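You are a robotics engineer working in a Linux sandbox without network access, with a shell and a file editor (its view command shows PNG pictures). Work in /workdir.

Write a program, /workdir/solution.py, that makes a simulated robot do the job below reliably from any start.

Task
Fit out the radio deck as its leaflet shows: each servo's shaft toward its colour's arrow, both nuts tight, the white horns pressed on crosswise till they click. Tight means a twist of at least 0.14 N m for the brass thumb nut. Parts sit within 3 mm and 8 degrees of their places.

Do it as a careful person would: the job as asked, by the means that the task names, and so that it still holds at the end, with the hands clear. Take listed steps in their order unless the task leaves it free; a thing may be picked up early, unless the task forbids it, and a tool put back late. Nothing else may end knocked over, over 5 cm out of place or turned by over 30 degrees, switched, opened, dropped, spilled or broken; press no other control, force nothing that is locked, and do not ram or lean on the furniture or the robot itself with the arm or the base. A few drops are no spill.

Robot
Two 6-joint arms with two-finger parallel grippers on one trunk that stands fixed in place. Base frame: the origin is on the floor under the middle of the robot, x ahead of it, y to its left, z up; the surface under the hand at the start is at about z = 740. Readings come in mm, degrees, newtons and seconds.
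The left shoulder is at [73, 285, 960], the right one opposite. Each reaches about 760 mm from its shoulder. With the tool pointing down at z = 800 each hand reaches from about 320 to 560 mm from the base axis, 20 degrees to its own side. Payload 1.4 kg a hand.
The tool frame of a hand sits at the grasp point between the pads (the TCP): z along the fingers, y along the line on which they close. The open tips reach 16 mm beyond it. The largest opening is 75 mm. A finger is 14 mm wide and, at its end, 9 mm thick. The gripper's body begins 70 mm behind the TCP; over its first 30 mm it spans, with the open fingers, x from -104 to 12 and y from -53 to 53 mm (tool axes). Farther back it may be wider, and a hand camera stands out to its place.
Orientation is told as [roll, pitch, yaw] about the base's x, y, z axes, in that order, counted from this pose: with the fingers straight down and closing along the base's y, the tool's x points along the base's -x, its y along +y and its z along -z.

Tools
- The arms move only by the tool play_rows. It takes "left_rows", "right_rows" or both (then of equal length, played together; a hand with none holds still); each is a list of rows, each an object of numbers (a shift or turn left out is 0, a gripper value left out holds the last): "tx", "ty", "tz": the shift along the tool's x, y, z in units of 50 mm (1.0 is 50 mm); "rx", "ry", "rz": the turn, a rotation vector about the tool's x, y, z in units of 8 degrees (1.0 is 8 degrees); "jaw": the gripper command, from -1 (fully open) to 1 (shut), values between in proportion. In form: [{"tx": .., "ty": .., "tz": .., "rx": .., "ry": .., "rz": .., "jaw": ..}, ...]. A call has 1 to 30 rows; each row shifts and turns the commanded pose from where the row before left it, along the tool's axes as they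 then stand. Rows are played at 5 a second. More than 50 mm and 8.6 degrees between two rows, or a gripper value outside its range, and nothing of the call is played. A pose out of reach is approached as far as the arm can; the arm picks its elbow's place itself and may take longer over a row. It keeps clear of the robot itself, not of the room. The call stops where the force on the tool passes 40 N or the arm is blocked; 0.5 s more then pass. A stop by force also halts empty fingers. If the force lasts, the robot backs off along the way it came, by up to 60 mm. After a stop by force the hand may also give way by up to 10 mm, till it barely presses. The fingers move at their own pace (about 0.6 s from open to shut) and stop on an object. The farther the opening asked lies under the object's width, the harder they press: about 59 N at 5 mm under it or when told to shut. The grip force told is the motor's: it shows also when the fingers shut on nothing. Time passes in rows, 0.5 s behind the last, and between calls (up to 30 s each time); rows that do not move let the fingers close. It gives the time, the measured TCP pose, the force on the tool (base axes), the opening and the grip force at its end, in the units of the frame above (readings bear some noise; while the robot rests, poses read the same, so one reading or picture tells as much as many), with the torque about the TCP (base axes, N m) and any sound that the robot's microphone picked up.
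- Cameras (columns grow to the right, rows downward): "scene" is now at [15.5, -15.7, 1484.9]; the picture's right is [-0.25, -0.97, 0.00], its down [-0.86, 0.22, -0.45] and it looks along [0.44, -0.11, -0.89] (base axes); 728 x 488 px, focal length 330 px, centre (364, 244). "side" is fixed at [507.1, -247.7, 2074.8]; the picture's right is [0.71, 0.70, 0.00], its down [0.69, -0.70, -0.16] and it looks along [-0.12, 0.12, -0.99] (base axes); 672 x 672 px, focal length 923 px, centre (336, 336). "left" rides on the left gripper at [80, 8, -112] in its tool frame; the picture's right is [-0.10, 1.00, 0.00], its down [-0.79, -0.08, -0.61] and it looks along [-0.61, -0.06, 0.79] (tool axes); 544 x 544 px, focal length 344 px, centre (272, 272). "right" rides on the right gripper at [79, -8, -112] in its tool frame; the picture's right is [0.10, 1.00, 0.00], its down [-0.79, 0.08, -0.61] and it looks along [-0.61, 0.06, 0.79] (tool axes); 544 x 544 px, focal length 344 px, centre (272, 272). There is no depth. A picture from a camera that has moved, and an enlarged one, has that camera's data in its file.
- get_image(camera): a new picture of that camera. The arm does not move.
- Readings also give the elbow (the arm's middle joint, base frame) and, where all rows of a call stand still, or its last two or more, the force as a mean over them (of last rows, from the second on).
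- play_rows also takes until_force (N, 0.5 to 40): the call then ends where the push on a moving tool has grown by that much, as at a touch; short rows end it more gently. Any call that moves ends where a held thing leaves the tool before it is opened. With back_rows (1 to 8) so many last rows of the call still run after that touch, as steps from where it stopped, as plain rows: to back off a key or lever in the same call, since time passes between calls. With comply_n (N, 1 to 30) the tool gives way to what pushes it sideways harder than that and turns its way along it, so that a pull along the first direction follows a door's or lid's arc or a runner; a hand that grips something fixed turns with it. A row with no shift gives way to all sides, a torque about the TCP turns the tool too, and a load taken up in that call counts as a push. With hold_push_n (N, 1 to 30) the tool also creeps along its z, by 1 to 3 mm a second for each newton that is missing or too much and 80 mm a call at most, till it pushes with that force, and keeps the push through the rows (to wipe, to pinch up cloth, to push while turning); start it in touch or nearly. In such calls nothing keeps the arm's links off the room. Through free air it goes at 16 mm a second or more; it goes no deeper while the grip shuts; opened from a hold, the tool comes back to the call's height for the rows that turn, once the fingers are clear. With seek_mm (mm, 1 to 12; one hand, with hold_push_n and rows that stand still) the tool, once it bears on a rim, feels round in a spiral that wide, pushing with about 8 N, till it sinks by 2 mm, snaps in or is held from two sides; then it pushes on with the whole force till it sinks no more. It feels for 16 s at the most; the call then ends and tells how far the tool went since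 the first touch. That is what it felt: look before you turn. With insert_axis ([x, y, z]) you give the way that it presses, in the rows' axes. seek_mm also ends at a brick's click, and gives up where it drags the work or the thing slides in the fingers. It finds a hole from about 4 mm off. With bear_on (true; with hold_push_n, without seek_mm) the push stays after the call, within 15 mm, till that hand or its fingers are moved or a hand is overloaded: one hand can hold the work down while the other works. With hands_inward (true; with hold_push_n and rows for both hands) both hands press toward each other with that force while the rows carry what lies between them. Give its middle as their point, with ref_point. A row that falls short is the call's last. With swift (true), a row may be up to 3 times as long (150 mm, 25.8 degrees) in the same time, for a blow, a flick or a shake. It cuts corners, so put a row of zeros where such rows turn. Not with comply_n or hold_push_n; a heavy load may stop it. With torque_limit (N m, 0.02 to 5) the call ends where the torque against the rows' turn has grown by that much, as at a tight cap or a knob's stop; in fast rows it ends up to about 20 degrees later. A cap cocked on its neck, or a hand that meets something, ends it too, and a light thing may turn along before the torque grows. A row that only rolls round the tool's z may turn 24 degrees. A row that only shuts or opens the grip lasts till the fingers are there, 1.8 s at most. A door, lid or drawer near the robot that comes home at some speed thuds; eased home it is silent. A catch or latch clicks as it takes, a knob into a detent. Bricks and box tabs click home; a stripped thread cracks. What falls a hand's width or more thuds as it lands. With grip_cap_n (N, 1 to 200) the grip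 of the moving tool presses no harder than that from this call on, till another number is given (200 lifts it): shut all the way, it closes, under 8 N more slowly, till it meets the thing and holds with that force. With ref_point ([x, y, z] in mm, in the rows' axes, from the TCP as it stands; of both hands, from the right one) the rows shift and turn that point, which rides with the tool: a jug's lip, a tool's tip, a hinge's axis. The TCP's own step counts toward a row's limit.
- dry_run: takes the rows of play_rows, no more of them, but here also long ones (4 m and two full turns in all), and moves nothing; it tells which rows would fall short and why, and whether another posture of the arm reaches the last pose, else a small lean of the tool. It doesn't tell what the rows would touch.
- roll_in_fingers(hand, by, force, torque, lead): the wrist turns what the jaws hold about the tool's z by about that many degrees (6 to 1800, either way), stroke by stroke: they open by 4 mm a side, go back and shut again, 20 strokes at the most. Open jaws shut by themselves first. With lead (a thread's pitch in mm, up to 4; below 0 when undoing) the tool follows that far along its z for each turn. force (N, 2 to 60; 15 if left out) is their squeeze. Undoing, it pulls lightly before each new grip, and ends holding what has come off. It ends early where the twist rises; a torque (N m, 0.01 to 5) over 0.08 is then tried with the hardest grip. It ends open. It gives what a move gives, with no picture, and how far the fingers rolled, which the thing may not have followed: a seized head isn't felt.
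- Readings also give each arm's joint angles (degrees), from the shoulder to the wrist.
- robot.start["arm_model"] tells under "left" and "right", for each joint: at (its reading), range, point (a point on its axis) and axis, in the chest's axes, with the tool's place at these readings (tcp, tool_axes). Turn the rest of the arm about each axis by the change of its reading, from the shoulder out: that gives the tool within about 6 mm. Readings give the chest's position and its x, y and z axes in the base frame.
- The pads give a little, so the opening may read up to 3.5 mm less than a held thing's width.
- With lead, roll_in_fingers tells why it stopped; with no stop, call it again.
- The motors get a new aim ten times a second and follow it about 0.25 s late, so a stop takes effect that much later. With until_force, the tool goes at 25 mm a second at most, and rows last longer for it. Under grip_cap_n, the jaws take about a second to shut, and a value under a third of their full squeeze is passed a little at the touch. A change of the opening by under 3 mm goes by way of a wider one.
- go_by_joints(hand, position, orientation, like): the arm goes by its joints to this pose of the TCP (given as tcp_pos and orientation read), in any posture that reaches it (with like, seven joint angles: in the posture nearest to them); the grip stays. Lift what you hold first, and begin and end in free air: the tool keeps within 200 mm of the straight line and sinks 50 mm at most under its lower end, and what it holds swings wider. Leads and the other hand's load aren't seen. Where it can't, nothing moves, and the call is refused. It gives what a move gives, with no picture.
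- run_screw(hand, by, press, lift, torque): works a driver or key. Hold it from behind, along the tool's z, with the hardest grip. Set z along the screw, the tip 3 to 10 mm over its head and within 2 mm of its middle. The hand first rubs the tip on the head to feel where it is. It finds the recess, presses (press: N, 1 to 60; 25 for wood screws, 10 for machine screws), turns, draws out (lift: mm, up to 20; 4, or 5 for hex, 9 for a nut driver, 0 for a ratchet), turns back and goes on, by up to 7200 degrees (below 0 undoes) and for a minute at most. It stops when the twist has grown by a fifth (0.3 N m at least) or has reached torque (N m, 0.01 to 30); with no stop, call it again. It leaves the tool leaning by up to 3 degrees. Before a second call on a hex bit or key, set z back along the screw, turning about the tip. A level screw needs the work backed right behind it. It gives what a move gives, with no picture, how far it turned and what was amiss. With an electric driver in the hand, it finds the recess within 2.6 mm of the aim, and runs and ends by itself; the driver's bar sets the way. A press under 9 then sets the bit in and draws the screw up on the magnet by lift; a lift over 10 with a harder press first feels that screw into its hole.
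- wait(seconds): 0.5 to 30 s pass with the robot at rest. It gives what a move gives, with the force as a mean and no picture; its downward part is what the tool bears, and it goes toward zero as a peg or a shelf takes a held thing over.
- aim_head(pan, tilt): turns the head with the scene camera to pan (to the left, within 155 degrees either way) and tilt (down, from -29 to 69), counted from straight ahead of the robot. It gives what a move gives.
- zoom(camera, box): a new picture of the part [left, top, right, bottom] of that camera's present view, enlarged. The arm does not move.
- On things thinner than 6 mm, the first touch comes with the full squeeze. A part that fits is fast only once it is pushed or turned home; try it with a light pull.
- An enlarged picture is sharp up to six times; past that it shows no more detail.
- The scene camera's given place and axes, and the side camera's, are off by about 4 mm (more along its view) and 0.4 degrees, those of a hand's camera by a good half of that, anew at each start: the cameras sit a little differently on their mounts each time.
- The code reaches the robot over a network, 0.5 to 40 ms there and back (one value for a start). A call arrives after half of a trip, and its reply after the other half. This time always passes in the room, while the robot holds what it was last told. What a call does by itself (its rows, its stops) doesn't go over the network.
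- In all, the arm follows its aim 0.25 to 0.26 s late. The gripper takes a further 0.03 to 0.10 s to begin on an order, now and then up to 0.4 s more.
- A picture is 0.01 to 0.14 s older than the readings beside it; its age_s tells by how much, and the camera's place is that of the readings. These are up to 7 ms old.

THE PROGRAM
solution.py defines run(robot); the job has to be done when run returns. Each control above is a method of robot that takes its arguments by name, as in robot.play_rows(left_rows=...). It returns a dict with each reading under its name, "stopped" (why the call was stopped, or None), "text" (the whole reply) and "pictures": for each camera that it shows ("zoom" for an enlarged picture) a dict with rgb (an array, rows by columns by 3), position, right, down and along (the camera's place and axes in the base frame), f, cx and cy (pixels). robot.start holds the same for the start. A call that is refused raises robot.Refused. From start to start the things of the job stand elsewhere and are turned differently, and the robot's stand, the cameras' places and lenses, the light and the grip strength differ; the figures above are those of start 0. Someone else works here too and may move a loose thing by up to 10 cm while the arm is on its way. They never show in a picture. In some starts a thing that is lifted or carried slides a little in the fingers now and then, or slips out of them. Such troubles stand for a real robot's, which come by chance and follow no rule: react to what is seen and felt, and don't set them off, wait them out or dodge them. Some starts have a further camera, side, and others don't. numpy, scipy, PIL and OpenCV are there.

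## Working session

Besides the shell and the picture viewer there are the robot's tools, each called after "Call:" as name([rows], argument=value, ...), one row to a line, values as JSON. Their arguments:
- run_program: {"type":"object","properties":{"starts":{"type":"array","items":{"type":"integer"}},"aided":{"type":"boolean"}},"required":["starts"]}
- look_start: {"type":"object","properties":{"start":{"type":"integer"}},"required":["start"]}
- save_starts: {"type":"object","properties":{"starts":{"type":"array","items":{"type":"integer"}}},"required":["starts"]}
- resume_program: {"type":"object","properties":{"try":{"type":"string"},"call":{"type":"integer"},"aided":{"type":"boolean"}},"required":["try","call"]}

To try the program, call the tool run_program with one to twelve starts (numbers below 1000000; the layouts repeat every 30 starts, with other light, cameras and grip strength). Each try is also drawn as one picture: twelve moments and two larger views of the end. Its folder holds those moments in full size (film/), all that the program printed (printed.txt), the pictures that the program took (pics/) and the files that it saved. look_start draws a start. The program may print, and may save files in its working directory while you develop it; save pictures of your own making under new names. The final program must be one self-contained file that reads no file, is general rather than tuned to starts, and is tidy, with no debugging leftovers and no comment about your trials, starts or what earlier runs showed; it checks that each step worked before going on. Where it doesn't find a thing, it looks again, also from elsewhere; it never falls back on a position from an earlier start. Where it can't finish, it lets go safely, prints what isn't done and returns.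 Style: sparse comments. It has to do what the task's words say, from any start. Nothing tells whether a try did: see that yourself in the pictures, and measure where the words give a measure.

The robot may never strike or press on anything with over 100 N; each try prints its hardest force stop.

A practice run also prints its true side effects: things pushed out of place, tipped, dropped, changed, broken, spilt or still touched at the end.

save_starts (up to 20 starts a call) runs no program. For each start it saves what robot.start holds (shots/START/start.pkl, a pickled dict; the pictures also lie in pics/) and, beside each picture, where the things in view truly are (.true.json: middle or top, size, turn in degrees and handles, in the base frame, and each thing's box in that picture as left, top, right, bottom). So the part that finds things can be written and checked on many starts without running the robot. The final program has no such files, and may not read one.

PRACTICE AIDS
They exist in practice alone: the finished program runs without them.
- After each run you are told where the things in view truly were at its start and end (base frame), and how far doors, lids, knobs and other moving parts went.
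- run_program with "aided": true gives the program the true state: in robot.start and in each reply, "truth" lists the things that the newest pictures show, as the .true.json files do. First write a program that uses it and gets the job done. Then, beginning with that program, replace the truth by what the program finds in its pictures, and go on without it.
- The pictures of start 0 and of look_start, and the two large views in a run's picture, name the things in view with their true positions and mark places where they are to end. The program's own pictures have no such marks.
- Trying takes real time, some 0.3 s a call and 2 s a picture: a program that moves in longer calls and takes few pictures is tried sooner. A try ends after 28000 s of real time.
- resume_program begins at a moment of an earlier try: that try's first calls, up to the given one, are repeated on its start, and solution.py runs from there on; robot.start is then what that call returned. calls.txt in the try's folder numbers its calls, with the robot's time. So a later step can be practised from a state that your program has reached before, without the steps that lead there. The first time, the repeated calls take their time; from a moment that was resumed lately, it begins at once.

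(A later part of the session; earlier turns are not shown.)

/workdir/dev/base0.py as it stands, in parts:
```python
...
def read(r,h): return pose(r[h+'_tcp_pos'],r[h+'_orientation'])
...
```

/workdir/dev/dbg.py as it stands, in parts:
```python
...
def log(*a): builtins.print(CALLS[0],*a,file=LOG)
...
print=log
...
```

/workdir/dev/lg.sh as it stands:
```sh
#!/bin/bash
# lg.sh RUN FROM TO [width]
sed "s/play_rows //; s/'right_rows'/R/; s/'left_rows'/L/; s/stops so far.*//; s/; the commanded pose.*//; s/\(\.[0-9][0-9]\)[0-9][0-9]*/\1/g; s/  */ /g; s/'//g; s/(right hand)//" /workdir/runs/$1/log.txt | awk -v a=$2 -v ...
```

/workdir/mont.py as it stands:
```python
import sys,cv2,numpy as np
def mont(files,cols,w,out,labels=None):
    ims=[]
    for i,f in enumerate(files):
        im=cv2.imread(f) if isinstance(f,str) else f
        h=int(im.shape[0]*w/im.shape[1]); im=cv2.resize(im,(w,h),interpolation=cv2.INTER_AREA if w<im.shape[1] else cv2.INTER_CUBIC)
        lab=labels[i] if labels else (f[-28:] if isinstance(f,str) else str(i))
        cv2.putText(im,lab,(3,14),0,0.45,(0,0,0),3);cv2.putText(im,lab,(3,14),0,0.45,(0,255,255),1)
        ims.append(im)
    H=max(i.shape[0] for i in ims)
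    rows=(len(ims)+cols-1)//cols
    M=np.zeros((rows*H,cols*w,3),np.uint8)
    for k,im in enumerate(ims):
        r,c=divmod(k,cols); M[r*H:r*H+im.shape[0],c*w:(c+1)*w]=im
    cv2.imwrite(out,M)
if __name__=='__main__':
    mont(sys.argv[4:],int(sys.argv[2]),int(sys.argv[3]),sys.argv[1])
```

```bash
cd /workdir && python mont.py tmp/m.png 3 500 runs/028_start5/dbg/141.jpg runs/028_start5/dbg/143.jpg runs/028_start6/dbg/384.jpg runs/028_start6/dbg/400.jpg runs/028_start6/dbg/r400.png; sed -n '/^38[4-9]/p;/^39[0-9]/p' runs/028_start6/moves.txt | cut -c1-150
```

```text
385 r 1 [ 478.  -233.9  842.1] aim-read [-0.2  1.1  3.3] [ 0.1  0.1 -0.3] Fz 1.7 Tz 0.02 w 20.3
386 r 1 [ 477.7 -233.7  842.4] aim-read [-0.3  0.3  3. ] [-0.  -0.3 -0.2] Fz 0.3 Tz 0.01 w 20.3
387 r 1 [ 475.6 -233.8  840.5] aim-read [ 1.6 -0.4  4.9] [-0.1 -0.6 -0.1] Fz -0.1 Tz -0.03 w 20.3
388 r 1 [ 476.4 -234.6  839.2] aim-read [ 1.7 -0.3 -1.4] [-0.1 -0.6 -0.2] Fz 4.4 Tz -0.01 w 20.3
389 r 1 [ 476.5 -235.1  839.2] aim-read [ 2.1 -0.1 -2.7] [-0.2 -0.5 -0.2] Fz 3.6 Tz -0.04 w 20.3
390 r 1 [ 476.3 -234.6  839.1] aim-read [ 2.6 -0.7 -3.7] [-0.2 -0.5 -0.2] Fz 3.9 Tz 0.01 w 20.3
391 r 2 [ 476.3 -235.1  839.3] aim-read [ 1.  -0.1 -6.1] [-0.2  0.3  0. ] Fz 4.2 Tz 0.01 w 20.3
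392 r 23 [ 481.3 -232.2  839. ] aim-read [-3.1 -1.9 -5.7] [ 0.8 -1.2  0.5] Fz 3.9 Tz 0.02 w 20.3
393 r 1 [ 481.4 -232.3  839.3] aim-read [-0.1  0.1 -1.3] [ 0.1 -0.2 -0. ] Fz 0.4 Tz 0.0 w 20.3
394 r 1 [ 481.1 -232.2  838.1] aim-read [ 0.2  0.  -0.1] [ 0.2 -0.2 -0. ] Fz 0.6 Tz -0.02 w 34.4
395 r 3 [ 479.7 -232.3  858.3] aim-read [1.4 0.1 4.8] [-0.4  0.1  0. ] Fz -0.3 Tz -0.04 w 34.4
396 r 1 [ 479.4 -232.1  858.4] aim-read [ 1.7 -0.1  4.7] [-0.5  0.2  0. ] Fz -0.4 Tz 0.02 w 34.4
398 r 36 [ 477.6 -234.1  860.5] aim-read [ 1.2  0.9 -2.5] [-0.5 -0.2 -0.7] Fz -0.1 Tz -0.02 w 34.4
399 r 1 [ 477.5 -234.2  860.8] aim-read [ 1.3  1.  -2.8] [-0.5 -0.2 -0.7] Fz 0.3 Tz -0.02 w 34.4
```

View /workdir/tmp/m.png

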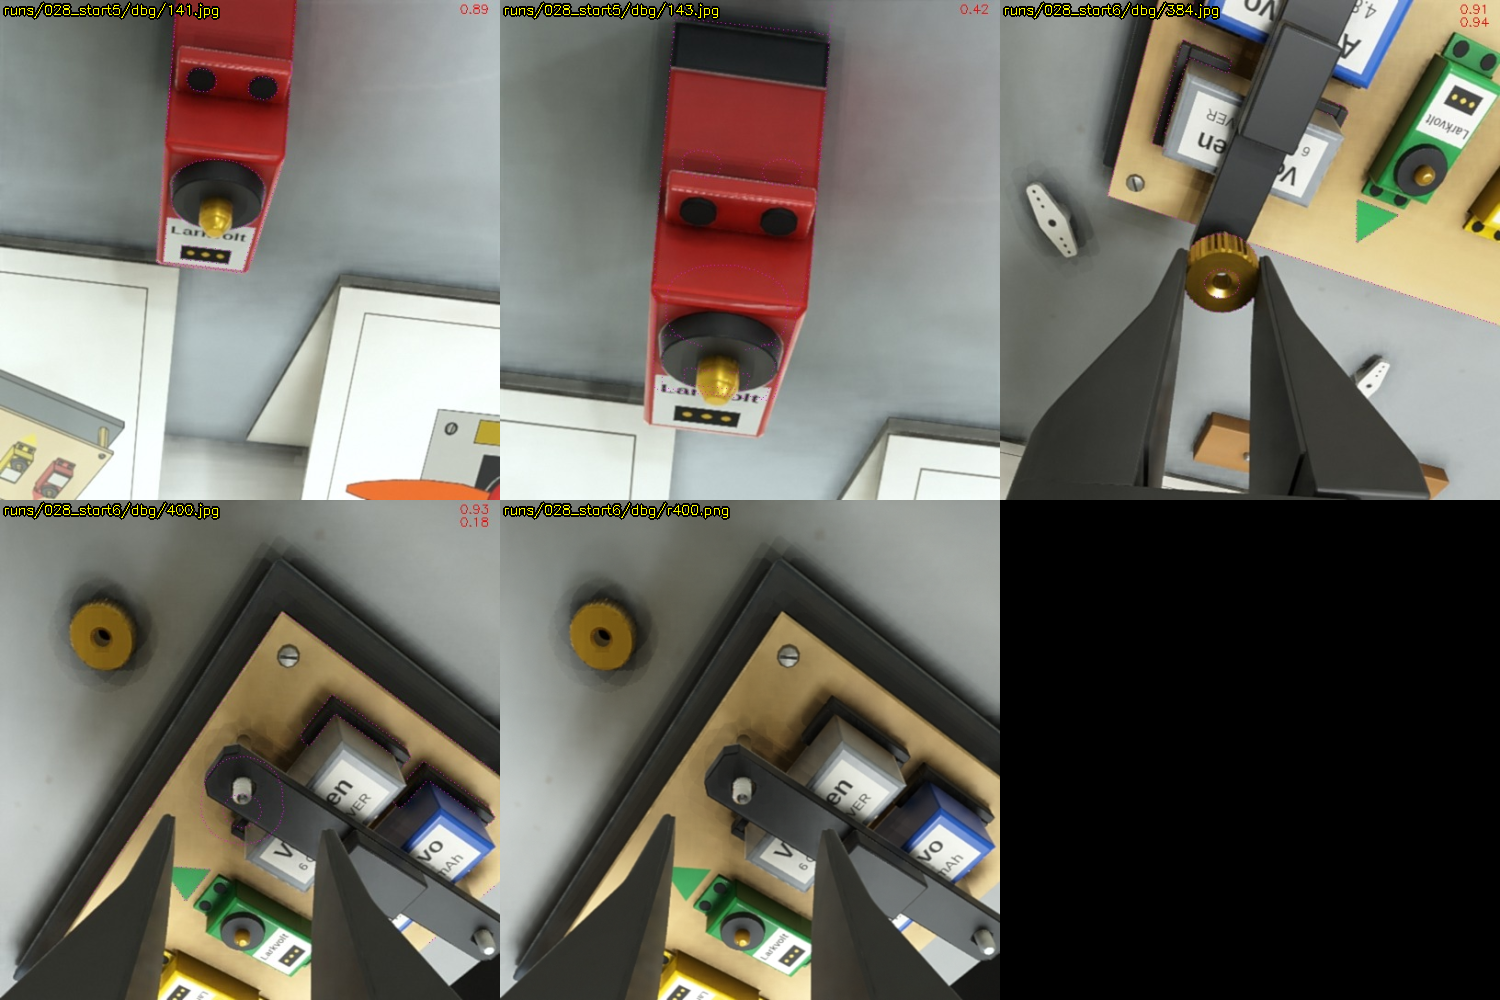

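```bash
cd /workdir && cat > dev/nutin.py <<'EOF'
import sys,re,glob
num=lambda s:[float(x) for x in re.findall(r'-?\d+\.\d*',s)]
for d in sys.argv[1:]:
    L=open(d+'/log.txt').read().split('\n'); M={int(l.split()[0]):l for l in open(d+'/moves.txt')} if glob.glob(d+'/moves.txt') else {}
    for i,l in enumerate(L):
        if "'torque_limit': 0.3}" in l:
            c=int(l.split()[0]); e=[x for x in L[i-12:i] if ' enter ' in x]; k=int(e[-1].split()[0]); h=num(e[-1])
            f=next((x for x in L[i:] if 'fitted nut' in x),'')
            z=lambda k:num(M[k])[2]; 
            print(d[5:],c,'enter',h[:3],'tilt',h[3:5],'pressed %.1f turned %.1f'%(h[2]+z(c-1)-z(k),h[2]+z(c)-z(k)),'Fz',num(M[c])[9],'a-r',num(M[c])[3:6],'seen',[round(v,1) for v in num(f)[:4]])
EOF
python dev/nutin.py runs/028_start*
```

```text
028_start0 379 enter [-0.2, 0.2, 5.7] tilt [-0.1, 0.1] pressed 4.4 turned 4.9 Fz 2.5 a-r [-0.1, 1.2, -4.4] seen [1.0, -0.1, 0.1, 3.8]
028_start0 488 enter [0.4, -0.6, 4.2] tilt [0.1, -0.1] pressed 3.8 turned 4.2 Fz 1.7 a-r [0.2, 0.6, -3.7] seen [1.0, 0.1, -0.3, 5.1]
028_start11 349 enter [-0.5, 0.2, 6.5] tilt [-0.1, 0.1] pressed 4.0 turned 3.3 Fz 2.4 a-r [-0.7, 0.7, -2.7] seen [1.0, 0.2, 0.2, 4.8]
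028_start11 488 enter [-0.4, -0.2, 4.9] tilt [-0.1, -0.1] pressed 4.9 turned 3.5 Fz 0.8 a-r [-0.8, 1.6, -3.1] seen [0.9, -0.2, -0.1, 3.6]
028_start15 313 enter [0.2, -1.5, 4.4] tilt [-0.1, -0.1] pressed 3.6 turned 3.4 Fz 4.0 a-r [0.4, 0.6, -2.9] seen [1.0, 0.2, 0.1, 4.4]
028_start17 396 enter [-0.2, -0.0, 5.5] tilt [0.2, 0.1] pressed 4.0 turned 4.2 Fz 0.7 a-r [0.0, -0.2, -3.9] seen [0.9, -0.0, -0.3, 3.6]
028_start17 510 enter [-1.1, -0.5, 4.4] tilt [-0.2, 0.3] pressed 4.5 turned 4.9 Fz 1.1 a-r [0.1, 1.3, -4.4] seen [1.0, -0.1, -0.1, 3.6]
028_start19 357 enter [0.1, -0.2, 6.1] tilt [0.1, -0.4] pressed 5.9 turned 2.9 Fz 3.3 a-r [0.2, 0.4, -2.4] seen [0.9, 0.1, -0.1, 3.8]
028_start23 337 enter [-0.7, -0.4, 4.1] tilt [0.1, 0.0] pressed 3.7 turned 2.7 Fz 2.6 a-r [0.7, 0.5, -2.2] seen [0.9, 0.2, -0.2, 3.6]
028_start23 430 enter [-0.1, 0.3, 5.7] tilt [-0.1, -0.0] pressed 4.4 turned 4.4 Fz 4.7 a-r [-0.6, 0.2, -3.9] seen [0.9, 0.2, 0.1, 3.0]
028_start29 387 enter [0.4, 0.7, 3.5] tilt [-0.0, -0.2] pressed 3.6 turned 3.1 Fz 1.2 a-r [0.0, 0.5, -2.7] seen [1.0, 0.1, -0.1, 4.3]
028_start29 492 enter [-1.0, -0.0, 5.2] tilt [0.3, 0.2] pressed 2.1 turned 0.4 Fz -1.1 a-r [-0.9, 0.3, 0.2] seen [1.0, -0.2, 0.1, 5.0]
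028_start4 444 enter [-0.2, 0.2, 6.0] tilt [-0.2, -0.1] pressed 4.3 turned 3.8 Fz 3.4 a-r [0.6, -0.1, -3.3] seen [0.9, 0.0, 0.1, 4.0]
028_start4 543 enter [-0.4, 0.5, 5.8] tilt [0.0, 0.1] pressed 4.3 turned 4.2 Fz 2.5 a-r [1.3, -1.7, -3.9] seen [1.0, -0.2, -0.2, 4.6]
028_start6 392 enter [-0.9, 0.8, 6.4] tilt [-0.1, 0.1] pressed 6.6 turned 6.3 Fz 3.9 a-r [-3.1, -1.9, -5.7] seen [0.2, 0.1, -0.1, 4.5]
028_start6 472 enter [0.9, -0.1, 5.2] tilt [0.1, -0.2] pressed 3.5 turned 3.0 Fz 2.2 a-r [0.1, -1.0, -2.5] seen [1.0, -0.1, -0.3, 3.2]
028_start6 745 enter [-1.2, -0.4, 3.2] tilt [-0.0, 0.3] pressed 2.9 turned 3.0 Fz 3.4 a-r [1.9, 0.0, -2.5] seen [0.8, -0.1, -0.7, -1.1]
028_start8 325 enter [0.9, -0.6, 6.2] tilt [-0.0, -0.1] pressed 3.3 turned 2.2 Fz 3.5 a-r [0.7, 0.7, -1.7] seen [1.0, 0.2, 0.1, 4.5]
028_start8 438 enter [0.1, 0.0, 4.7] tilt [0.3, -0.3] pressed 4.4 turned 4.4 Fz 4.8 a-r [-0.1, 0.4, -4.2] seen [1.0, 0.0, -0.3, 3.5]
028_start9 274 enter [0.2, -0.2, 6.2] tilt [0.1, 0.0] pressed 3.9 turned 2.5 Fz 2.2 a-r [0.1, 0.1, -2.1] seen [0.9, -0.0, 0.2, 3.8]
028_start9 408 enter [-0.0, -0.1, 6.1] tilt [0.0, -0.1] pressed 4.7 turned 3.4 Fz 2.1 a-r [0.7, -0.3, -2.9] seen [1.0, -0.1, -0.4, 5.4]
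```

```bash
cd /workdir && dev/lg.sh 028_start6 660 850 150 | grep -v " sight \| enter " | head -70; ls runs/028_start6/dbg/5[3-6]?.jpg runs/028_start6/dbg/7[45]?.jpg | tr '\n' ' '
```

```text
678 miss [-3. 0. -1.1 -0. 0.8 -0.2]
681 miss [-0.8 -0.2 0.6 -0.1 0.6 -0.1]
714 miss [-2.6 3.1 -1.2 0.1 0.3 0. ]
718 miss [-0.8 1.6 0.6 0. 0.3 0. ]
722 miss [ 1.2 -1. 0.9 -0.1 0.6 -0. ]
726 miss [-1.1 -0.8 -0.3 -0.1 -0.4 0. ]
745 {R: 9, torque_limit: 0.3} [376.2, -237.8, 830.5] [-3.2, -10.3, -28.8] F [0.2, -0.7, 3.4] T [-0.06, 0.02, 0.02] w 19.9 51.7
749 == strokes right 32 180.0
753 fitted nut by the battery 0.76 [-0.1 -0.7 -1.1 -0.1 1.7 0. ]
756 {R: 1, grip_cap_n: 200} [378.1, -239.0, 833.5] [1.9, 1.2, 127.1] F [0.3, 0.0, 2.1] T [0.05, -0.05, 0.0] w 20.7 51.6
757 {R: 30, torque_limit: 0.25} [377.3, -238.3, 834.1] [-0.9, 2.1, 67.3] F [-0.2, -0.1, -0.1] T [0.05, 0.01, 0.02] w 20.7 52.4
758 {R: 30, torque_limit: 0.25} [377.9, -238.5, 833.6] [-2.0, 0.7, 7.4] F [0.0, 0.3, 0.4] T [0.03, 0.03, 0.03] w 20.7 51.8
759 {R: 30, torque_limit: 0.25} [377.8, -239.1, 831.5] [-1.9, -1.0, -52.8] F [-2.3, 0.4, -0.7] T [-0.02, -0.03, 0.06] w 20.7 52.1
760 {R: 27, torque_limit: 0.25} [376.2, -239.0, 830.5] [-0.7, -2.2, -105.8] F [2.6, 0.1, -0.3] T [0.02, 0.02, 0.03] w 20.7 52.6
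760 stroke True False False
766 fitted nut by the battery 0.81 [-0.5 -0.5 -0.7 0.3 -0.6 0.1]
771 {R: 1, grip_cap_n: 200} [379.2, -241.1, 833.0] [1.6, 1.3, 127.1] F [0.3, 0.6, 0.5] T [-0.04, 0.0, -0.01] w 20.2 51.8
772 {R: 30, torque_limit: 0.25} [376.8, -240.7, 834.0] [-0.2, 2.1, 67.3] F [-1.4, -0.4, -1.0] T [0.0, -0.02, 0.03] w 20.2 52.2
773 {R: 30, torque_limit: 0.25} [376.1, -240.0, 834.1] [-1.5, 1.3, 7.1] F [-1.4, -0.2, -0.4] T [0.01, 0.0, 0.03] w 20.2 51.7
774 {R: 30, torque_limit: 0.25} [377.0, -239.6, 832.0] [-2.2, -0.3, -52.6] F [2.8, 0.8, -1.9] T [0.04, 0.0, -0.01] w 20.2 52.1
775 {R: 27, torque_limit: 0.25} [377.4, -239.5, 831.7] [-1.1, -1.1, -105.0] F [1.1, 1.0, 0.4] T [-0.02, -0.02, -0.01] w 20.2 52.7
775 stroke True False False
781 fitted nut by the battery 0.79 [ 0.1 -0.7 -1.2 0.4 -0.7 0.1]
785 {R: 1, grip_cap_n: 200} [378.1, -240.5, 832.5] [1.7, 1.2, 127.1] F [0.6, 0.1, -0.2] T [-0.03, 0.05, 0.0] w 20.2 51.5
786 {R: 30, torque_limit: 0.25} [376.7, -240.7, 834.3] [0.0, 1.9, 67.6] F [-3.6, -2.6, -0.1] T [-0.01, -0.06, 0.06] w 20.2 51.9
787 {R: 30, torque_limit: 0.25} [376.4, -240.6, 834.4] [-1.4, 1.1, 7.7] F [0.1, 0.0, 0.5] T [-0.01, -0.03, 0.02] w 20.2 52.1
788 {R: 30, torque_limit: 0.25} [376.9, -239.8, 832.6] [-1.8, -0.3, -52.5] F [0.8, -0.5, -0.5] T [0.02, 0.0, 0.01] w 20.2 51.9
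789 {R: 27, torque_limit: 0.25} [377.7, -239.4, 832.0] [-1.1, -1.2, -105.2] F [0.8, 0.6, -1.0] T [-0.01, 0.02, 0.0] w 20.2 51.8
789 stroke True False False
795 fitted nut by the battery 0.8 [-0.1 -0.5 -0.9 0.8 -1. 0.3]
800 {R: 1, grip_cap_n: 200} [378.8, -240.6, 832.3] [1.7, 1.0, 127.0] F [0.4, -1.8, -0.7] T [0.01, -0.03, -0.01] w 20.7 51.9
801 {R: 30, torque_limit: 0.25} [377.2, -242.4, 835.2] [0.4, 1.7, 67.5] F [-1.6, -1.0, 0.8] T [-0.02, -0.01, 0.0] w 20.7 52.2
802 {R: 30, torque_limit: 0.25} [375.7, -240.3, 835.7] [-1.0, 1.5, 7.5] F [-3.5, -1.5, -0.1] T [0.02, -0.02, 0.05] w 20.7 51.8
803 {R: 30, torque_limit: 0.25} [376.2, -239.1, 832.6] [-2.0, 0.7, -52.4] F [-3.9, 0.0, -0.2] T [0.07, -0.01, 0.04] w 20.7 52.3
804 {R: 27, torque_limit: 0.25} [377.5, -239.5, 832.3] [-1.5, -0.6, -104.7] F [1.2, 0.8, -1.1] T [0.04, 0.0, 0.03] w 20.7 52.1
804 stroke True False False
810 fitted nut by the battery 0.85 [-0.2 -0.5 -0.7 0.8 -0.6 -0. ]
813 {R: 1, grip_cap_n: 200} [378.2, -240.8, 833.3] [1.8, 1.1, 127.1] F [-0.7, -0.3, 0.1] T [0.01, -0.01, 0.0] w 20.2 51.6
814 {R: 30, torque_limit: 0.25} [377.7, -242.8, 836.3] [0.5, 1.3, 67.8] F [1.6, 0.7, 0.0] T [0.01, 0.06, 0.04] w 20.2 51.6
815 {R: 30, torque_limit: 0.25} [376.7, -241.5, 835.7] [-0.4, 1.4, 7.7] F [-0.7, 0.4, -0.8] T [0.06, 0.04, 0.02] w 20.2 51.7
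816 {R: 30, torque_limit: 0.25} [376.7, -240.3, 834.0] [-1.8, 1.0, -51.9] F [1.1, 0.8, -0.5] T [0.05, 0.06, 0.0] w 20.2 51.8
817 {R: 27, torque_limit: 0.25} [377.7, -240.7, 834.2] [-1.5, -0.2, -104.6] F [2.4, 0.9, -0.4] T [0.01, 0.04, 0.05] w 20.2 51.8
817 stroke True False False
823 fitted nut by the battery 0.77 [-0.3 -0.3 -0.6 0.9 -0.9 0.3]
826 {R: 1, grip_cap_n: 200} [378.5, -240.6, 833.4] [1.5, 1.1, 127.1] F [0.6, -0.2, -0.1] T [0.01, 0.0, -0.02] w 20.6 51.8
827 {R: 30, torque_limit: 0.25} [377.2, -243.0, 837.1] [0.8, 0.9, 67.9] F [-4.2, 0.0, -0.5] T [0.01, -0.05, 0.03] w 20.6 52.2
828 {R: 30, torque_limit: 0.25} [377.2, -241.4, 836.7] [-0.4, 1.5, 7.8] F [2.8, 1.5, 0.1] T [0.01, 0.02, 0.06] w 20.6 52.0
829 {R: 30, torque_limit: 0.25} [377.1, -240.8, 835.1] [-1.8, 1.3, -51.8] F [1.5, 2.3, -0.3] T [0.04, 0.02, -0.03] w 20.6 51.8
830 {R: 27, torque_limit: 0.25} [377.4, -241.1, 834.8] [-2.0, -0.1, -104.0] F [0.7, 1.7, -0.6] T [-0.01, 0.05, 0.03] w 20.6 52.1
830 stroke True False False
836 fitted nut by the battery 0.19 [-0. -0.2 -1.4 0.8 0.4 -0. ]
840 {R: 1, grip_cap_n: 200} [378.5, -240.6, 832.4] [1.6, 1.0, 126.9] F [0.1, -0.9, 1.5] T [0.05, -0.02, 0.04] w 4.2 52.7
840 TROUBLE the fingers did not close on the nut by the battery
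842 == strokes right 32 180.0
845 fitted nut by the battery 0.18 [ 0.6 -0.7 -0.9 0.6 0.6 0.1]
849 {R: 1, grip_cap_n: 200} [377.7, -239.5, 831.6] [1.9, 1.0, 126.9] F [-2.0, -0.9, 0.3] T [0.01, -0.06, 0.03] w 4.0 51.7
849 TROUBLE the fingers did not close on the nut by the battery
runs/028_start6/dbg/530.jpg runs/028_start6/dbg/544.jpg runs/028_start6/dbg/558.jpg runs/028_start6/dbg/563.jpg runs/028_start6/dbg/568.jpg runs/028_start6/dbg/753.jpg 
```

```bash
cd /workdir && d=runs/028_start6/dbg; ls $d/[67]??.jpg | tr '\n' ' ' | sed "s#$d/##g"; python mont.py tmp/m.png 4 380 $d/563.jpg $d/681.jpg $d/726.jpg $d/753.jpg $d/r753.png $d/795.jpg $d/836.jpg $d/602.jpg; dev/lg.sh 028_start6 726 746 100 | grep enter
```

```text
601.jpg 602.jpg 605.jpg 607.jpg 619.jpg 622.jpg 637.jpg 639.jpg 647.jpg 650.jpg 651.jpg 654.jpg 678.jpg 681.jpg 714.jpg 718.jpg 722.jpg 726.jpg 753.jpg 766.jpg 781.jpg 795.jpg 726 enter [ 0.1 -1. 11.7 -0.1 -0.4 0. ] [4.9 0.4 3. ]
727 enter [ 2.9 0.4 10.5 0.2 -1. 0.1] [ 2.6 -1.1 -1.5]
728 enter [ 2.5 0.1 10.6 0.1 -0.9 0. ] [ 1.7 -1.3 -1.6]
729 enter [ 1.2 0.2 10.6 0.2 -0.5 0.1] [ 1.8 -1.3 -1.6]
730 enter [ 0.9 -0.1 10.5 0.2 -0.2 0.1] [ 1.4 -1.2 -1.5]
731 enter [ 1. 0.2 10.5 0.2 -0.2 0.1] [ 1. -1.6 -1.5]
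732 enter [ 0.9 0.2 10.4 -0.3 0.1 0.1] [ 0.6 -1.9 -1.5]
733 enter [ 1. 0.2 10.4 -0.3 -0. 0.1] [ 0.2 -2.2 -1.5]
734 enter [ 0.9 -0.4 10.4 -0.2 -0. -0. ] [-0.3 -1.8 -1.5]
735 enter [ 0.8 -0.4 10.4 -0.2 -0. -0. ] [-0.7 -1.8 -1.5]
736 enter [ 0.1 -0.2 10.5 -0.2 0.1 0.1] [-0.4 -1.7 -1.6]
737 enter [ 0. -0.2 10.3 -0.2 -0.1 0.1] [-0.4 -1.6 -2.6]
738 enter [-0.1 0.8 10.2 -0. -0. 0. ] [-0. -2.4 -3.7]
739 enter [-0.3 -0.4 10.2 0.1 -0. -0.2] [-0. -1.6 -3.7]
740 enter [-0.2 -0.2 10.1 0.1 -0. -0.2] [ 0. -1.5 -4.8]
741 enter [-0.2 -0.1 10. 0.1 -0. -0.2] [ 0.1 -1.5 -5.9]
742 enter [-1.6 -0.4 8.4 -0. -0. -0.1] [ 1.5 -0.8 -5.5]
743 enter [-1.2 -0.4 3.2 -0. 0.3 0. ] [ 1.7 -0.5 -1.5]
```

View /workdir/tmp/m.png

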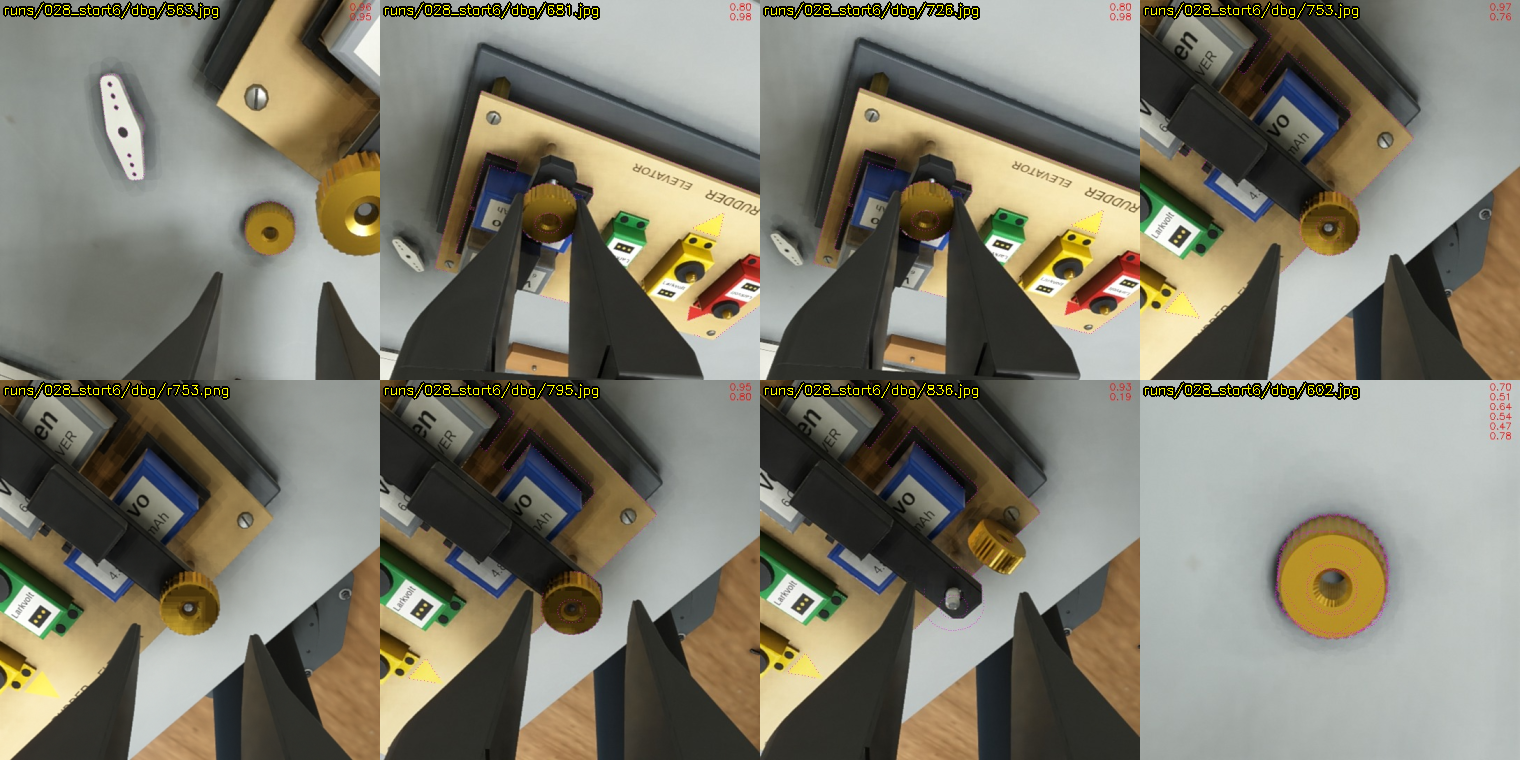

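```bash
cd /workdir
cat > dev/ev.sh <<'EOF'
#!/bin/bash
# ev.sh RUN FROM [N]: plans and troubles
grep "== \|TROUBLE" /workdir/runs/$1/log.txt | sed 's/np.float64//; s/\(\.[0-9]\)[0-9][0-9]*/\1/g; s/  */ /g' | awk -v a=$2 '$1>=a' | cut -c1-170 | head -${3:-40}
EOF
chmod +x dev/ev.sh; dev/ev.sh 028_start4 0 200 | grep -v "plan [gyrbsn]" | head -40; echo; dev/ev.sh 028_start8 690 14; echo; dev/ev.sh 028_start29 1380 24
```

```text
53 == room [594.3 -99.3 740. 0. 0. 0. ] [ 375.8 -178.3 740. 0. 0. 88.4] [ 0.4 -0.9 0.8 -1. 1.5 2. 0.5 -0.2 0.3 0.1]
120 TROUBLE the yellow servo sticks
153 == by relay 8.3
187 == by relay 10.0
187 == relay receiver right 24 0 False [ 565.2 -409.2 740. 0. 0. 22.1] [401.1 17.5 740. 0. 0. 0. ]
246 == by relay 0.7
246 == relay battery right 24 0 True [ 444.4 -369.7 740. -0. -0. 25. ] [401.1 17.5 740. 0. 0. 0. ]
319 == relay horn right 36 10 True [ 557.3 -268.2 754. -0. 0. -53.4] [ 512.6 -156. 740. 0. 0. 0. ]
345 == by relay 64.5
345 == relay strap right 16 10 True [ 553.9 -266.3 754. 149.8 -99.9 -0. ] [ 372.8 49.2 754. 127.3 -127.3 -0. ]
448 == strokes right 32 180.0
547 == strokes right 32 180.0
701 == strokes right 32 180.0
810 == strokes right 32 180.0
831 == plan horn 0.1 ('right', 36, 0, (50.0)) [ 513.4 -155.7 740. 0. 0. -0.1]
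860 == plan horn 1.7 ('right', 36, 15, (50.0)) [ 581.2 -343.9 740. 0. 0. 67.4]
891 == plan horn 10.0 ('right', 12.2, 30, (26.2)) [500.5 70. 740. -0. 0. 26.7]
891 == by relay 6.7
891 == relay horn left 36 10 True [500.5 70. 740. -0. 0. 26.7] [452.6 -6. 740. 0. 0. 30. ]
934 == plan horn 0.2 ('right', 36, 5, (50.0)) [454.5 -6.2 740. 0. 0. 30.2]
980 TROUBLE the horn does not click
982 TROUBLE the right arm was stopped on its way
992 == plan horn inf [] [ 473. -241.6 746.2 23. 123.1 127.6]
992 == by relay 22.1
992 == relay horn right 36 -15 True [ 473. -241.6 746.2 23. 123.1 127.6] [ 512.5 -159.2 747.4 -3.3 -35.3 -166.8]
995 TROUBLE there is less room at the horn than it seemed
997 == plan horn inf [] [ 470.7 -241.2 746.1 21.5 113.8 131.6]
997 == by relay 21.9
997 == relay horn right 36 -20 True [ 470.7 -241.2 746.1 21.5 113.8 131.6] [ 512.4 -158.4 741.9 -3.1 -26.4 -170.8]
1033 == plan horn 0.2 ('right', 36, 5, (50.0)) [ 510.9 -159.5 740. -0. 0. 12.6]
1046 TROUBLE the right arm was stopped on its way
1080 == plan horn inf [] [ 374.7 -337.1 749.5 -16.3 -179.2 -0. ]
1080 == by relay 64.3
1080 == relay horn right 12.2 0 True [ 374.7 -337.1 749.5 -16.3 -179.2 -0. ] [ 512.6 -156. 750.5 127.3 -127.3 0. ]
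1110 == plan horn inf [] [ 514.7 -161.1 749.5 126.2 -128.4 -0. ]
1110 == by relay 64.3
1110 == relay horn right 12.2 0 True [ 514.7 -161.1 749.5 126.2 -128.4 -0. ] [ 512.6 -156. 750.5 127.3 -127.3 -0. ]
1147 == plan horn inf [] [ 514.1 -152.1 749.5 125.8 -128.8 -0. ]
1147 == by relay 64.3
1147 == relay horn right 12.2 0 True [ 514.1 -152.1 749.5 125.8 -128.8 -0. ] [ 512.6 -156. 750.5 127.3 -127.3 -0. ]

694 == strokes right 33 180.0
706 == plan horn 0.2 ('right', 36, 0, (50.0)) [ 419.8 -288. 740. 0. -0. -70.1]
737 == plan horn 3.0 ('right', 36, 20, (50.0)) [461.7 51. 740. -0. -0. -11.5]
802 == plan horn inf [] [ 444.9 -238.3 748.7 94.8 -24.8 -46.3]
802 == by relay 24.4
802 == relay horn right 36 35 True [ 444.9 -238.3 748.7 94.8 -24.8 -46.3] [ 465. -151.1 744.9 -3.1 34.8 160.5]
805 TROUBLE there is less room at the horn than it seemed
807 == plan horn inf [] [ 443.8 -238.9 747.8 94.5 -29.8 -44.2]
807 == by relay 28.9
807 == relay horn right 36 30 True [ 443.8 -238.9 747.8 94.5 -29.8 -44.2] [ 465. -151.2 755.7 -2.2 37.5 163.9]
820 TROUBLE the horn is not in the fingers as it was
843 == plan horn inf [] [ 471.3 -137.9 746.8 92.9 -5.7 -21.6]
843 == by relay 19.1
843 == relay horn right 36 45 True [ 471.3 -137.9 746.8 92.9 -5.7 -21.6] [ 465.1 -150.2 741.8 -1.7 25.6 167.6]

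1385 == plan horn 1.2 ('right', 36, 5, (50.0)) [ 393.7 -155.2 740. 0. 0. -0.1]
1389 TROUBLE the horn is not where it was
1398 == plan horn inf [] [ 481. -238.7 749.5 -170.7 57. 0. ]
1398 == by relay 49.4
1398 == relay horn right 36 45 True [ 481. -238.7 749.5 -170.7 57. 0. ] [ 392.7 -193.7 749.6 105. -0. -0. ]
1416 TROUBLE the right arm was stopped on its way
1435 == plan horn 7.3 ('right', 12.2, -20, (26.2)) [ 408.8 -373.7 740. 0. 0. 54.1]
1435 == by relay 5.4
1465 == plan horn inf [] [ 400.6 -119.3 749.5 -179.9 -5.7 0. ]
1465 == by relay 49.4
1465 == relay horn right 36 45 True [ 400.6 -119.3 749.5 -179.9 -5.7 0. ] [ 392.7 -148.7 749.6 105. -0. -0. ]
1484 TROUBLE the horn is not in the fingers as it was
1502 == plan horn inf [] [ 397.8 -155.7 749.5 5.6 -179.9 0. ]
1502 == by relay 49.4
1502 == relay horn right 36 45 True [ 397.8 -155.7 749.5 5.6 -179.9 0. ] [ 392.7 -148.7 749.6 -0. -142.8 109.6]
1520 TROUBLE the horn is not in the fingers as it was
1542 == plan horn inf [] [ 402.3 -157.6 749.5 5.2 -179.9 0. ]
1542 == by relay 49.4
1542 == relay horn right 36 45 True [ 402.3 -157.6 749.5 5.2 -179.9 0. ] [ 392.7 -148.7 749.6 -0. -142.8 109.6]
1563 TROUBLE the horn is not in the fingers as it was
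1580 == plan horn inf [] [ 397.7 -158.3 749.5 5.3 -179.9 0. ]
1580 == by relay 49.4
1580 == relay horn right 36 45 True [ 397.7 -158.3 749.5 5.3 -179.9 0. ] [ 392.7 -148.7 749.6 -0. -142.8 109.6]
1597 TROUBLE the horn is not in the fingers as it was
```

```bash
cd /workdir && dev/lg.sh 028_start4 108 153 150 | grep -v " sight " | head -40; dev/ev.sh 028_start4 280 9; dev/lg.sh 028_start4 950 983 150 | grep -v " sight "; sed -n '/^97[5-9]/p;/^98[0-2]/p' runs/028_start4/moves.txt | cut -c1-150
```

```text
109 miss [-3.4 0.2 4.9 0.6 -0.1 0.2]
113 miss [ 1. -0.4 -0.8 -0.2 -0.3 0.1]
113 enter [ 1. -0.4 28.5 -0.2 -0.3 0.1] [ 1.1 -0.3 0.2]
114 enter [-0. -0.4 28.1 -0.2 -0. 0.1] [ 1.2 -0.7 0.6]
115 enter [-0. 0.3 26.9 -0. 0. 0.1] [ 0.7 -0.6 -1.5]
116 enter [-0.5 1. 26. 0.2 0.1 -0.2] [-0.2 -0.9 -1.8]
117 enter [-0.2 0.5 23.9 0.2 0.1 -0.2] [-0.1 -0.7 -0.9]
118 enter [-0.8 0.8 22.2 0.3 0.1 -0.1] [-0.7 -1.3 -1. ]
119 enter [-0.1 0.7 21. 0.3 0.1 -0.2] [-0.9 -0.8 -1.5]
120 TROUBLE the yellow servo sticks
125 fitted yellow servo 0.95 [ 0.2 -0.6 0.5 -1.3 -0.2 0.1]
125 == plan yellow servo 0.13 (right, 20, 0, np.float64(34.0)) [ 374.4 -208.5 759.2 -0. 0. -91.5]
133 at [-0.4 0.3 0.2 0.1 0.2 0.2]
134 {R: 1, grip_cap_n: 200} [373.2, -208.6, 802.5] [1.1, 1.3, -0.1] F [0.2, -1.2, 0.9] T [0.03, 0.03, -0.03] w 18.4 54.3
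137 held 18.4 [ 0.1 -0.7 0.2 -0.2 -0. 0.4]
140 miss [ 0.6 -0.3 0.3 -0.2 -0.3 0. ]
140 enter [ 0.6 -0.3 29.6 -0.2 -0.3 0. ] [0.7 0.6 3.1]
141 enter [ 0. 1.3 27.6 0.2 -0.1 0. ] [-0.6 0.4 -0.7]
142 enter [ 0.2 -0.2 26.4 0.1 -0.1 0. ] [0.3 0.5 0.5]
143 enter [ 1. 0.8 24.2 0.2 -0. -0.2] [-0.6 1.4 -0.5]
144 enter [-0.4 0.7 22.7 0.2 -0.1 0. ] [-0.9 0.6 -1.2]
145 enter [-0.2 1. 22.7 0.3 -0. 0. ] [-1.4 0.6 -2.7]
146 enter [-0.1 -0.1 21.1 0. -0.1 0. ] [-0.9 0.5 -2.3]
148 press [-0.4 1.1 0.5 0.3 -0.1 0. ] 3.89 2.6
153 fitted yellow servo 0.93 [-0.2 -0.7 0.9 -1.9 -0.5 -0.1]
153 == plan red servo 8.95 (right, 40, 40, np.float64(54.0)) [585.6 42.4 740. 0. 0. 18.1]
153 == by relay 8.34
319 == plan strap inf [] [ 553.9 -266.3 754. 149.8 -99.9 -0. ]
319 == relay horn right 36 10 True [ 557.3 -268.2 754. -0. 0. -53.4] [ 512.6 -156. 740. 0. 0. 0. ]
345 == plan strap inf [] [ 553.9 -266.3 754. 149.8 -99.9 -0. ]
345 == by relay 64.5
345 == relay strap right 16 10 True [ 553.9 -266.3 754. 149.8 -99.9 -0. ] [ 372.8 49.2 754. 127.3 -127.3 -0. ]
372 == plan strap 0.2 ('right', 16, 0, (30.0)) [372.5 51.9 740. 0. -0. -89.8]
413 == plan nut 0.0 ('right', 21.4, 0, (35.4)) [ 351.9 -346.9 740. 0. 0. 7.7]
448 == strokes right 32 180.0
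509 == plan nut 0.0 ('right', 21.4, 0, (35.4)) [ 517. -353.5 740. 0. 0. -7.1]
951 held 34.5 [ 0. -1.5 2.7 -3. -0. -0.2]
955 miss [-2.5 -5.3 -0.9 3.2 -0.6 2. ]
959 miss [ 1. 0.9 -0.1 0.8 0.1 -0.3]
959 enter [ 1. 0.9 10.9 0.8 0.1 -0.3] [-1.2 1.1 0.3]
960 enter [ 0.3 1.1 9.1 0.5 0.1 -0.3] [-1.9 1. -0.9]
961 enter [ 0.2 -0.3 8.8 0.2 0.1 -0.2] [-1.1 1. -0.6]
962 enter [ 0. 0.3 8.6 0.4 0.1 -0.2] [-1.5 1. -2.5]
963 enter [ 0.2 -0.8 7.4 0.3 0.1 0. ] [-0.5 1.1 -2.5]
964 enter [ 0.3 -1.7 4.6 -0.2 -0. -0.1] [ 0.7 1.3 -0.9]
965 enter [-0.4 -0.7 2.8 -0.1 -0. 0. ] [ 0.6 0.7 -0.9]
967 press [-0.3 -0.7 0.4 -0.2 -0. -0.1] 3.85 4.1
968 press [-0.4 -0.7 0.3 -0.2 -0. -0.1] 6.25 5.0
969 press [ 0.1 -0.5 0.1 -0.1 -0. -0.1] 8.55 6.0
970 press [ 0.5 -0.3 -0.1 -0.1 -0. -0.2] 10.85 6.8
971 press [ 0.6 -0.3 -0.3 -0.1 -0. -0.2] 13.15 8.1
972 press [ 1.2 -0.1 -0.6 -0.1 -0. -0.2] 15.35 11.5
973 press [ 0.2 -0.5 -0.4 -0.1 -0. -0.2] 18.05 13.5
974 press [-0.2 -0.4 -0.5 -0.1 -0. -0.1] 20.45 13.3
975 press [-0.1 -0.4 -0.6 -0.1 0.1 -0.1] 22.85 15.5
976 press [-0.4 -0.4 -0.7 -0.1 0.1 -0.1] 25.25 16.3
977 press [-0.3 -0.4 -0.8 -0.1 0.1 -0.1] 27.65 17.6
978 press [-0.5 -0.2 -0.7 -0.1 0.1 0. ] 30.25 20.2
980 TROUBLE the horn does not click
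982 {R: 20} [477.2, -191.5, 816.3] [2.5, -3.6, 64.4] F [5.0, 1.5, -0.6] T [0.0, -0.02, 0.0] w 0.0 42.1 stopped in row 15 : the held thing left the too
982 TROUBLE the right arm was stopped on its way
975 r 1 [ 369.  -251.2  817.7] aim-read [ -0.3   0.4 -22.9] [ 0.1  0.  -0.1] Fz 15.5 Tz -0.02 w 34.4
976 r 1 [ 369.  -250.9  817.6] aim-read [ -0.3   0.1 -25.3] [ 0.1  0.  -0.1] Fz 16.3 Tz -0.01 w 34.4
977 r 1 [ 369.  -251.   817.5] aim-read [ -0.3   0.2 -27.7] [ 0.1  0.  -0.1] Fz 17.6 Tz -0.02 w 34.4
978 r 1 [ 369.2 -250.8  817.6] aim-read [ -0.5   0.  -30.3] [ 0.1  0.  -0. ] Fz 20.2 Tz 0.02 w 34.4
979 r 1 [ 368.8 -251.   819. ] aim-read [ 0.4  0.2 -2.5] [ 0.  0. -0.] Fz 1.9 Tz 0.02 w 34.9
980 r 5 [ 367.7 -251.9  828.7] aim-read [1.2 0.9 2.3] [-0.1 -0.5 -0.1] Fz -0.4 Tz -0.04 w 34.9
981 r 3 [ 366.6 -252.8  855.4] aim-read [1.1 0.9 3.3] [ 0.  -0.4 -0. ] Fz -1.4 Tz 0.02 w 34.9
982 r 20 [ 478.1 -191.6  817.2] aim-read [0. 0. 0.] [0. 0. 0.] Fz -0.6 Tz 0.0 w 0.0
```

```bash
cd /workdir && d=runs/028_start4/dbg; ls $d/9[3-9]?.jpg | tr '\n' ' ' | sed "s#$d/##g"; sed -n '/^1[12][0-9] /p' runs/028_start4/moves.txt | tail -9 | head -4| cut -c1-150; dev/lg.sh 028_start4 934 958 130; grep -h "heard" runs/028_start*/log.txt | grep -o "^[0-9]* \|heard.*" | paste - - | awk '{$1="";print}' | sort | uniq -c;  python mont.py tmp/m.png 4 380 $d/937.jpg $d/939.jpg $d/950.jpg $d/951.jpg $d/955.jpg $d/959.jpg
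```

```text
941.jpg 943.jpg 951.jpg 954.jpg 955.jpg 959.jpg 988.jpg 991.jpg 992.jpg 995.jpg 119 r 1 [ 375.  -211.1  824.2] aim-read [-0.9 -0.8 -1.5] [-0.4  0.2 -0.3] Fz 0.6 Tz -0.01 w 38.6
120 r 7 [ 384.5 -209.1  814.7] aim-read [ -9.7  -2.  -12.4] [-2.4  0.3  0.2] Fz 6.1 Tz -0.01 w 3.6
121 r 1 [ 386.4 -209.4  815. ] aim-read [-11.6  -1.7 -12.6] [-2.9  0.   0.2] Fz 4.0 Tz 0.0 w 11.4
122 r 6 [ 383.  -208.2  887. ] aim-read [ 3.4 -1.2  3. ] [0.6 0.  0.1] Fz -0.6 Tz 0.01 w 11.5
934 == plan horn 0.25 (right, 36, 5, np.float64(50.0)) [454.5 -6.2 740. 0. 0. 30.2]
941 sight horn 1.00 [ 2.7 5.1 1.7 -0.9 -0.2 -0.1]
943 sight horn 1.00 [ 0. 1.1 1.5 -0.9 -0.2 -0. ]
947 at [ 0. 0.6 1.7 -0. 0.1 -0.2]
948 {R: 1, grip_cap_n: 200} [452.0, -0.1, 757.1] [0.8, -6.4, 121.7] F [1.2, 0.1, 0.8] T [0.03, 0.02, 0.02] w 34.5 54.8
951 sight horn 0.86 [ 0. -1.5 2.7 -3. -0. -0.2]
951 held 34.5 [ 0. -1.5 2.7 -3. -0. -0.2]
954 sight horn 0.25 [-0.1 -0.9 -0.7 -0. -0. 0.1]
955 sight horn 0.25 [-0.4 -1.4 -0.3 -0.7 -1. 2.4]
955 sight horn 1.00 [ 0.1 -5.1 -4.4 3.3 -0.7 1.2]
955 sight deck 0.97 [-1.2 0.4 0.5 0.2 -0. -0.2]
955 miss [-2.5 -5.3 -0.9 3.2 -0.6 2. ]
     20  heard: snap[ WARN:0@0.010] global loadsave.cpp:275 findDecoder imread_('runs/028_start4/dbg/937.jpg'): can't open/read file: check file path/integrity
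Traceback (most recent call last):
  File "/workdir/mont.py", line 17, in <module>
    mont(sys.argv[4:],int(sys.argv[2]),int(sys.argv[3]),sys.argv[1])
    ~~~~^^^^^^^^^^^^^^^^^^^^^^^^^^^^^^^^^^^^^^^^^^^^^^^^^^^^^^^^^^^^
  File "/workdir/mont.py", line 6, in mont
    h=int(im.shape[0]*w/im.shape[1]); im=cv2.resize(im,(w,h),interpolation=cv2.INTER_AREA if w<im.shape[1] else cv2.INTER_CUBIC)
          ^^^^^^^^
AttributeError: 'NoneType' object has no attribute 'shape'
```

```bash
cd /workdir && d=runs/028_start4/dbg; python mont.py tmp/m.png 4 380 $d/943.jpg $d/951.jpg $d/955.jpg $d/959.jpg; grep -n "snap\|press" runs/028_start4/log.txt | sed 's/play_rows.*F /F /' | cut -c1-140 | head -12; grep -B3 "heard" runs/028_start{0,8,9,11,17,23,29}/log.txt | grep -v "^--" | grep "enter\|press\|heard" | sed 's/runs.028_start//; s/log.txt//; s/play_rows.*F /F /; s/T \[.*heard/heard/; s/\(\.[0-9]\)[0-9][0-9]*/\1/g; s/  */ /g' | awk '/heard/{print p, "|", $0} {p=$0}' | cut -c1-150
```

```text
106:84     press [ 0.3 -0.7  0.9  0.1  0.   0. ] 4.3442082596775435 2.4
107:85     press [ 0.2 -0.8  0.9  0.1  0.   0. ] 6.8442082596775435 4.2
108:86     press [ 0.2 -0.7  0.7  0.1  0.   0. ] 9.144208259677612 5.5
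109:87     press [ 0.4 -0.6  0.5  0.1  0.   0. ] 11.444208259677566 7.4
154:148     press [-0.4  1.1  0.5  0.3 -0.1  0. ] 3.8934680618940547 2.6
179:180     press [ 1.2 -0.4  0.8  0.1 -0.3 -0.4] 4.221086687483989 2.2
180:181     press [ 1.  -0.4  0.7  0.1 -0.4 -0.4] 6.621086687483967 3.8
181:182     press [ 1.4 -0.4  0.6  0.1 -0.4 -0.4] 9.021086687483944 5.4
262:314     press [-0.5 -0.2 -0.5  0.2  0.2  0.1] 2.9910242069561264 2.4
315:405     press [-0.1  1.6  2.1  0.1  0.1 -0.3] 5.604731350298721 3.2
316:406     press [-0.2  1.5  2.   0.1  0.1 -0.3] 8.004731350298812 3.6
317:407     press [ 0.   1.6  1.9  0.1  0.1 -0.3] 10.404731350298789 3.6
0/-746 enter [ 0.5 0.2 4. 0.3 -0. -0.1] [ 0.5 -0.6 -2. ] | 0/:748 F [-0.3, 0.7, 2.8] heard: snap
0/-783 enter [-0.7 -0.7 3.4 0. 0. -0.1] [-1.6 0.6 -0.6] | 0/:784 F [-0.5, 0.7, 3.3] heard: snap
0/-826 enter [ 1.2 -0.6 5.1 0.1 -0. 0.1] [-1.2 0.5 -4.7] | 0/:827 F [-0.2, -0.7, 3.7] heard: snap
8/-730 enter [ 0.5 -1.1 2.7 -0.3 -0.2 -0.2] [ 0.8 -0.1 -0.8] | 8/:732 F [-0.2, 0.1, 3.8] heard: snap
8/-793 enter [ 0.4 -0.9 3.6 -0.2 -0.2 -0.1] [ 1.8 -0.6 -0.9] | 8/:794 F [-0.6, -0.6, 4.0] heard: snap
9/-664 enter [ 0.4 -0.3 2.8 -0. 0. -0.3] [-0.4 -0.9 -1. ] | 9/:665 F [-1.0, -0.9, -0.1] heard: snap
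9/-692 enter [-0.1 -0.1 3.1 0.1 -0.1 0.1] [ 0. -0.5 0.3] | 9/:693 F [-1.2, -0.6, 2.2] heard: snap
9/-718 enter [ 0.5 0.2 3.5 0.2 -0.1 -0. ] [-0.5 -0. -0.2] | 9/:719 F [0.5, 1.7, 4.4] heard: snap
11/-751 press [0.6 0.7 1.4 0.1 0. 0.1] 4.8 1.9 | 11/:752 F [-0.6, -2.1, 3.8] heard: snap
11/-796 press [-2. -1.4 -1.4 -0.2 0.7 0.2] 32.0 17.1 | 11/:797 F [-0.7, -2.5, 20.2] heard: snap
11/-885 press [ 0.7 -0.1 2.1 -0.1 0.1 0.1] 5.6 1.7 | 11/:886 F [0.4, -0.3, 3.5] heard: snap
17/-771 press [-1.3 0.4 1.7 0.1 -0.1 -0.1] 5.1 3.6 | 17/:772 F [-1.2, 0.4, 4.9] heard: snap
17/-806 enter [-0.8 -0.3 4.6 0.2 0. 0.2] [ 1.2 -0.2 -5.4] | 17/:807 F [-3.2, -1.2, 2.9] heard: snap
23/-2347 enter [-0. -0.3 3. -0. 0.1 0.2] [-0.5 0.2 -1. ] | 23/:2348 F [-2.1, 0.8, 3.4] heard: snap
23/-2381 enter [ 0.3 -1.4 2.7 -0.5 -0.2 -0.4] [ 0.6 0.3 -0.6] | 23/:2382 F [-0.5, 0.1, 3.6] heard: snap
23/-2423 press [-0.3 -0.2 -0.3 -0.1 -0.1 0.2] 5.6 5.8 | 23/:2424 F [-0.8, -1.4, 10.1] heard: snap
29/-1339 enter [ 0.6 0.5 3.5 0.1 0.1 -0. ] [-0.4 0.6 -1.6] | 29/:1340 F [-1.1, 0.1, 2.2] heard: snap
29/-1459 enter [ 0.1 0.2 3.7 0.2 0.1 -0.1] [-1.1 0.1 -1.5] | 29/:1460 F [-0.6, -1.3, 0.1] heard: snap
```

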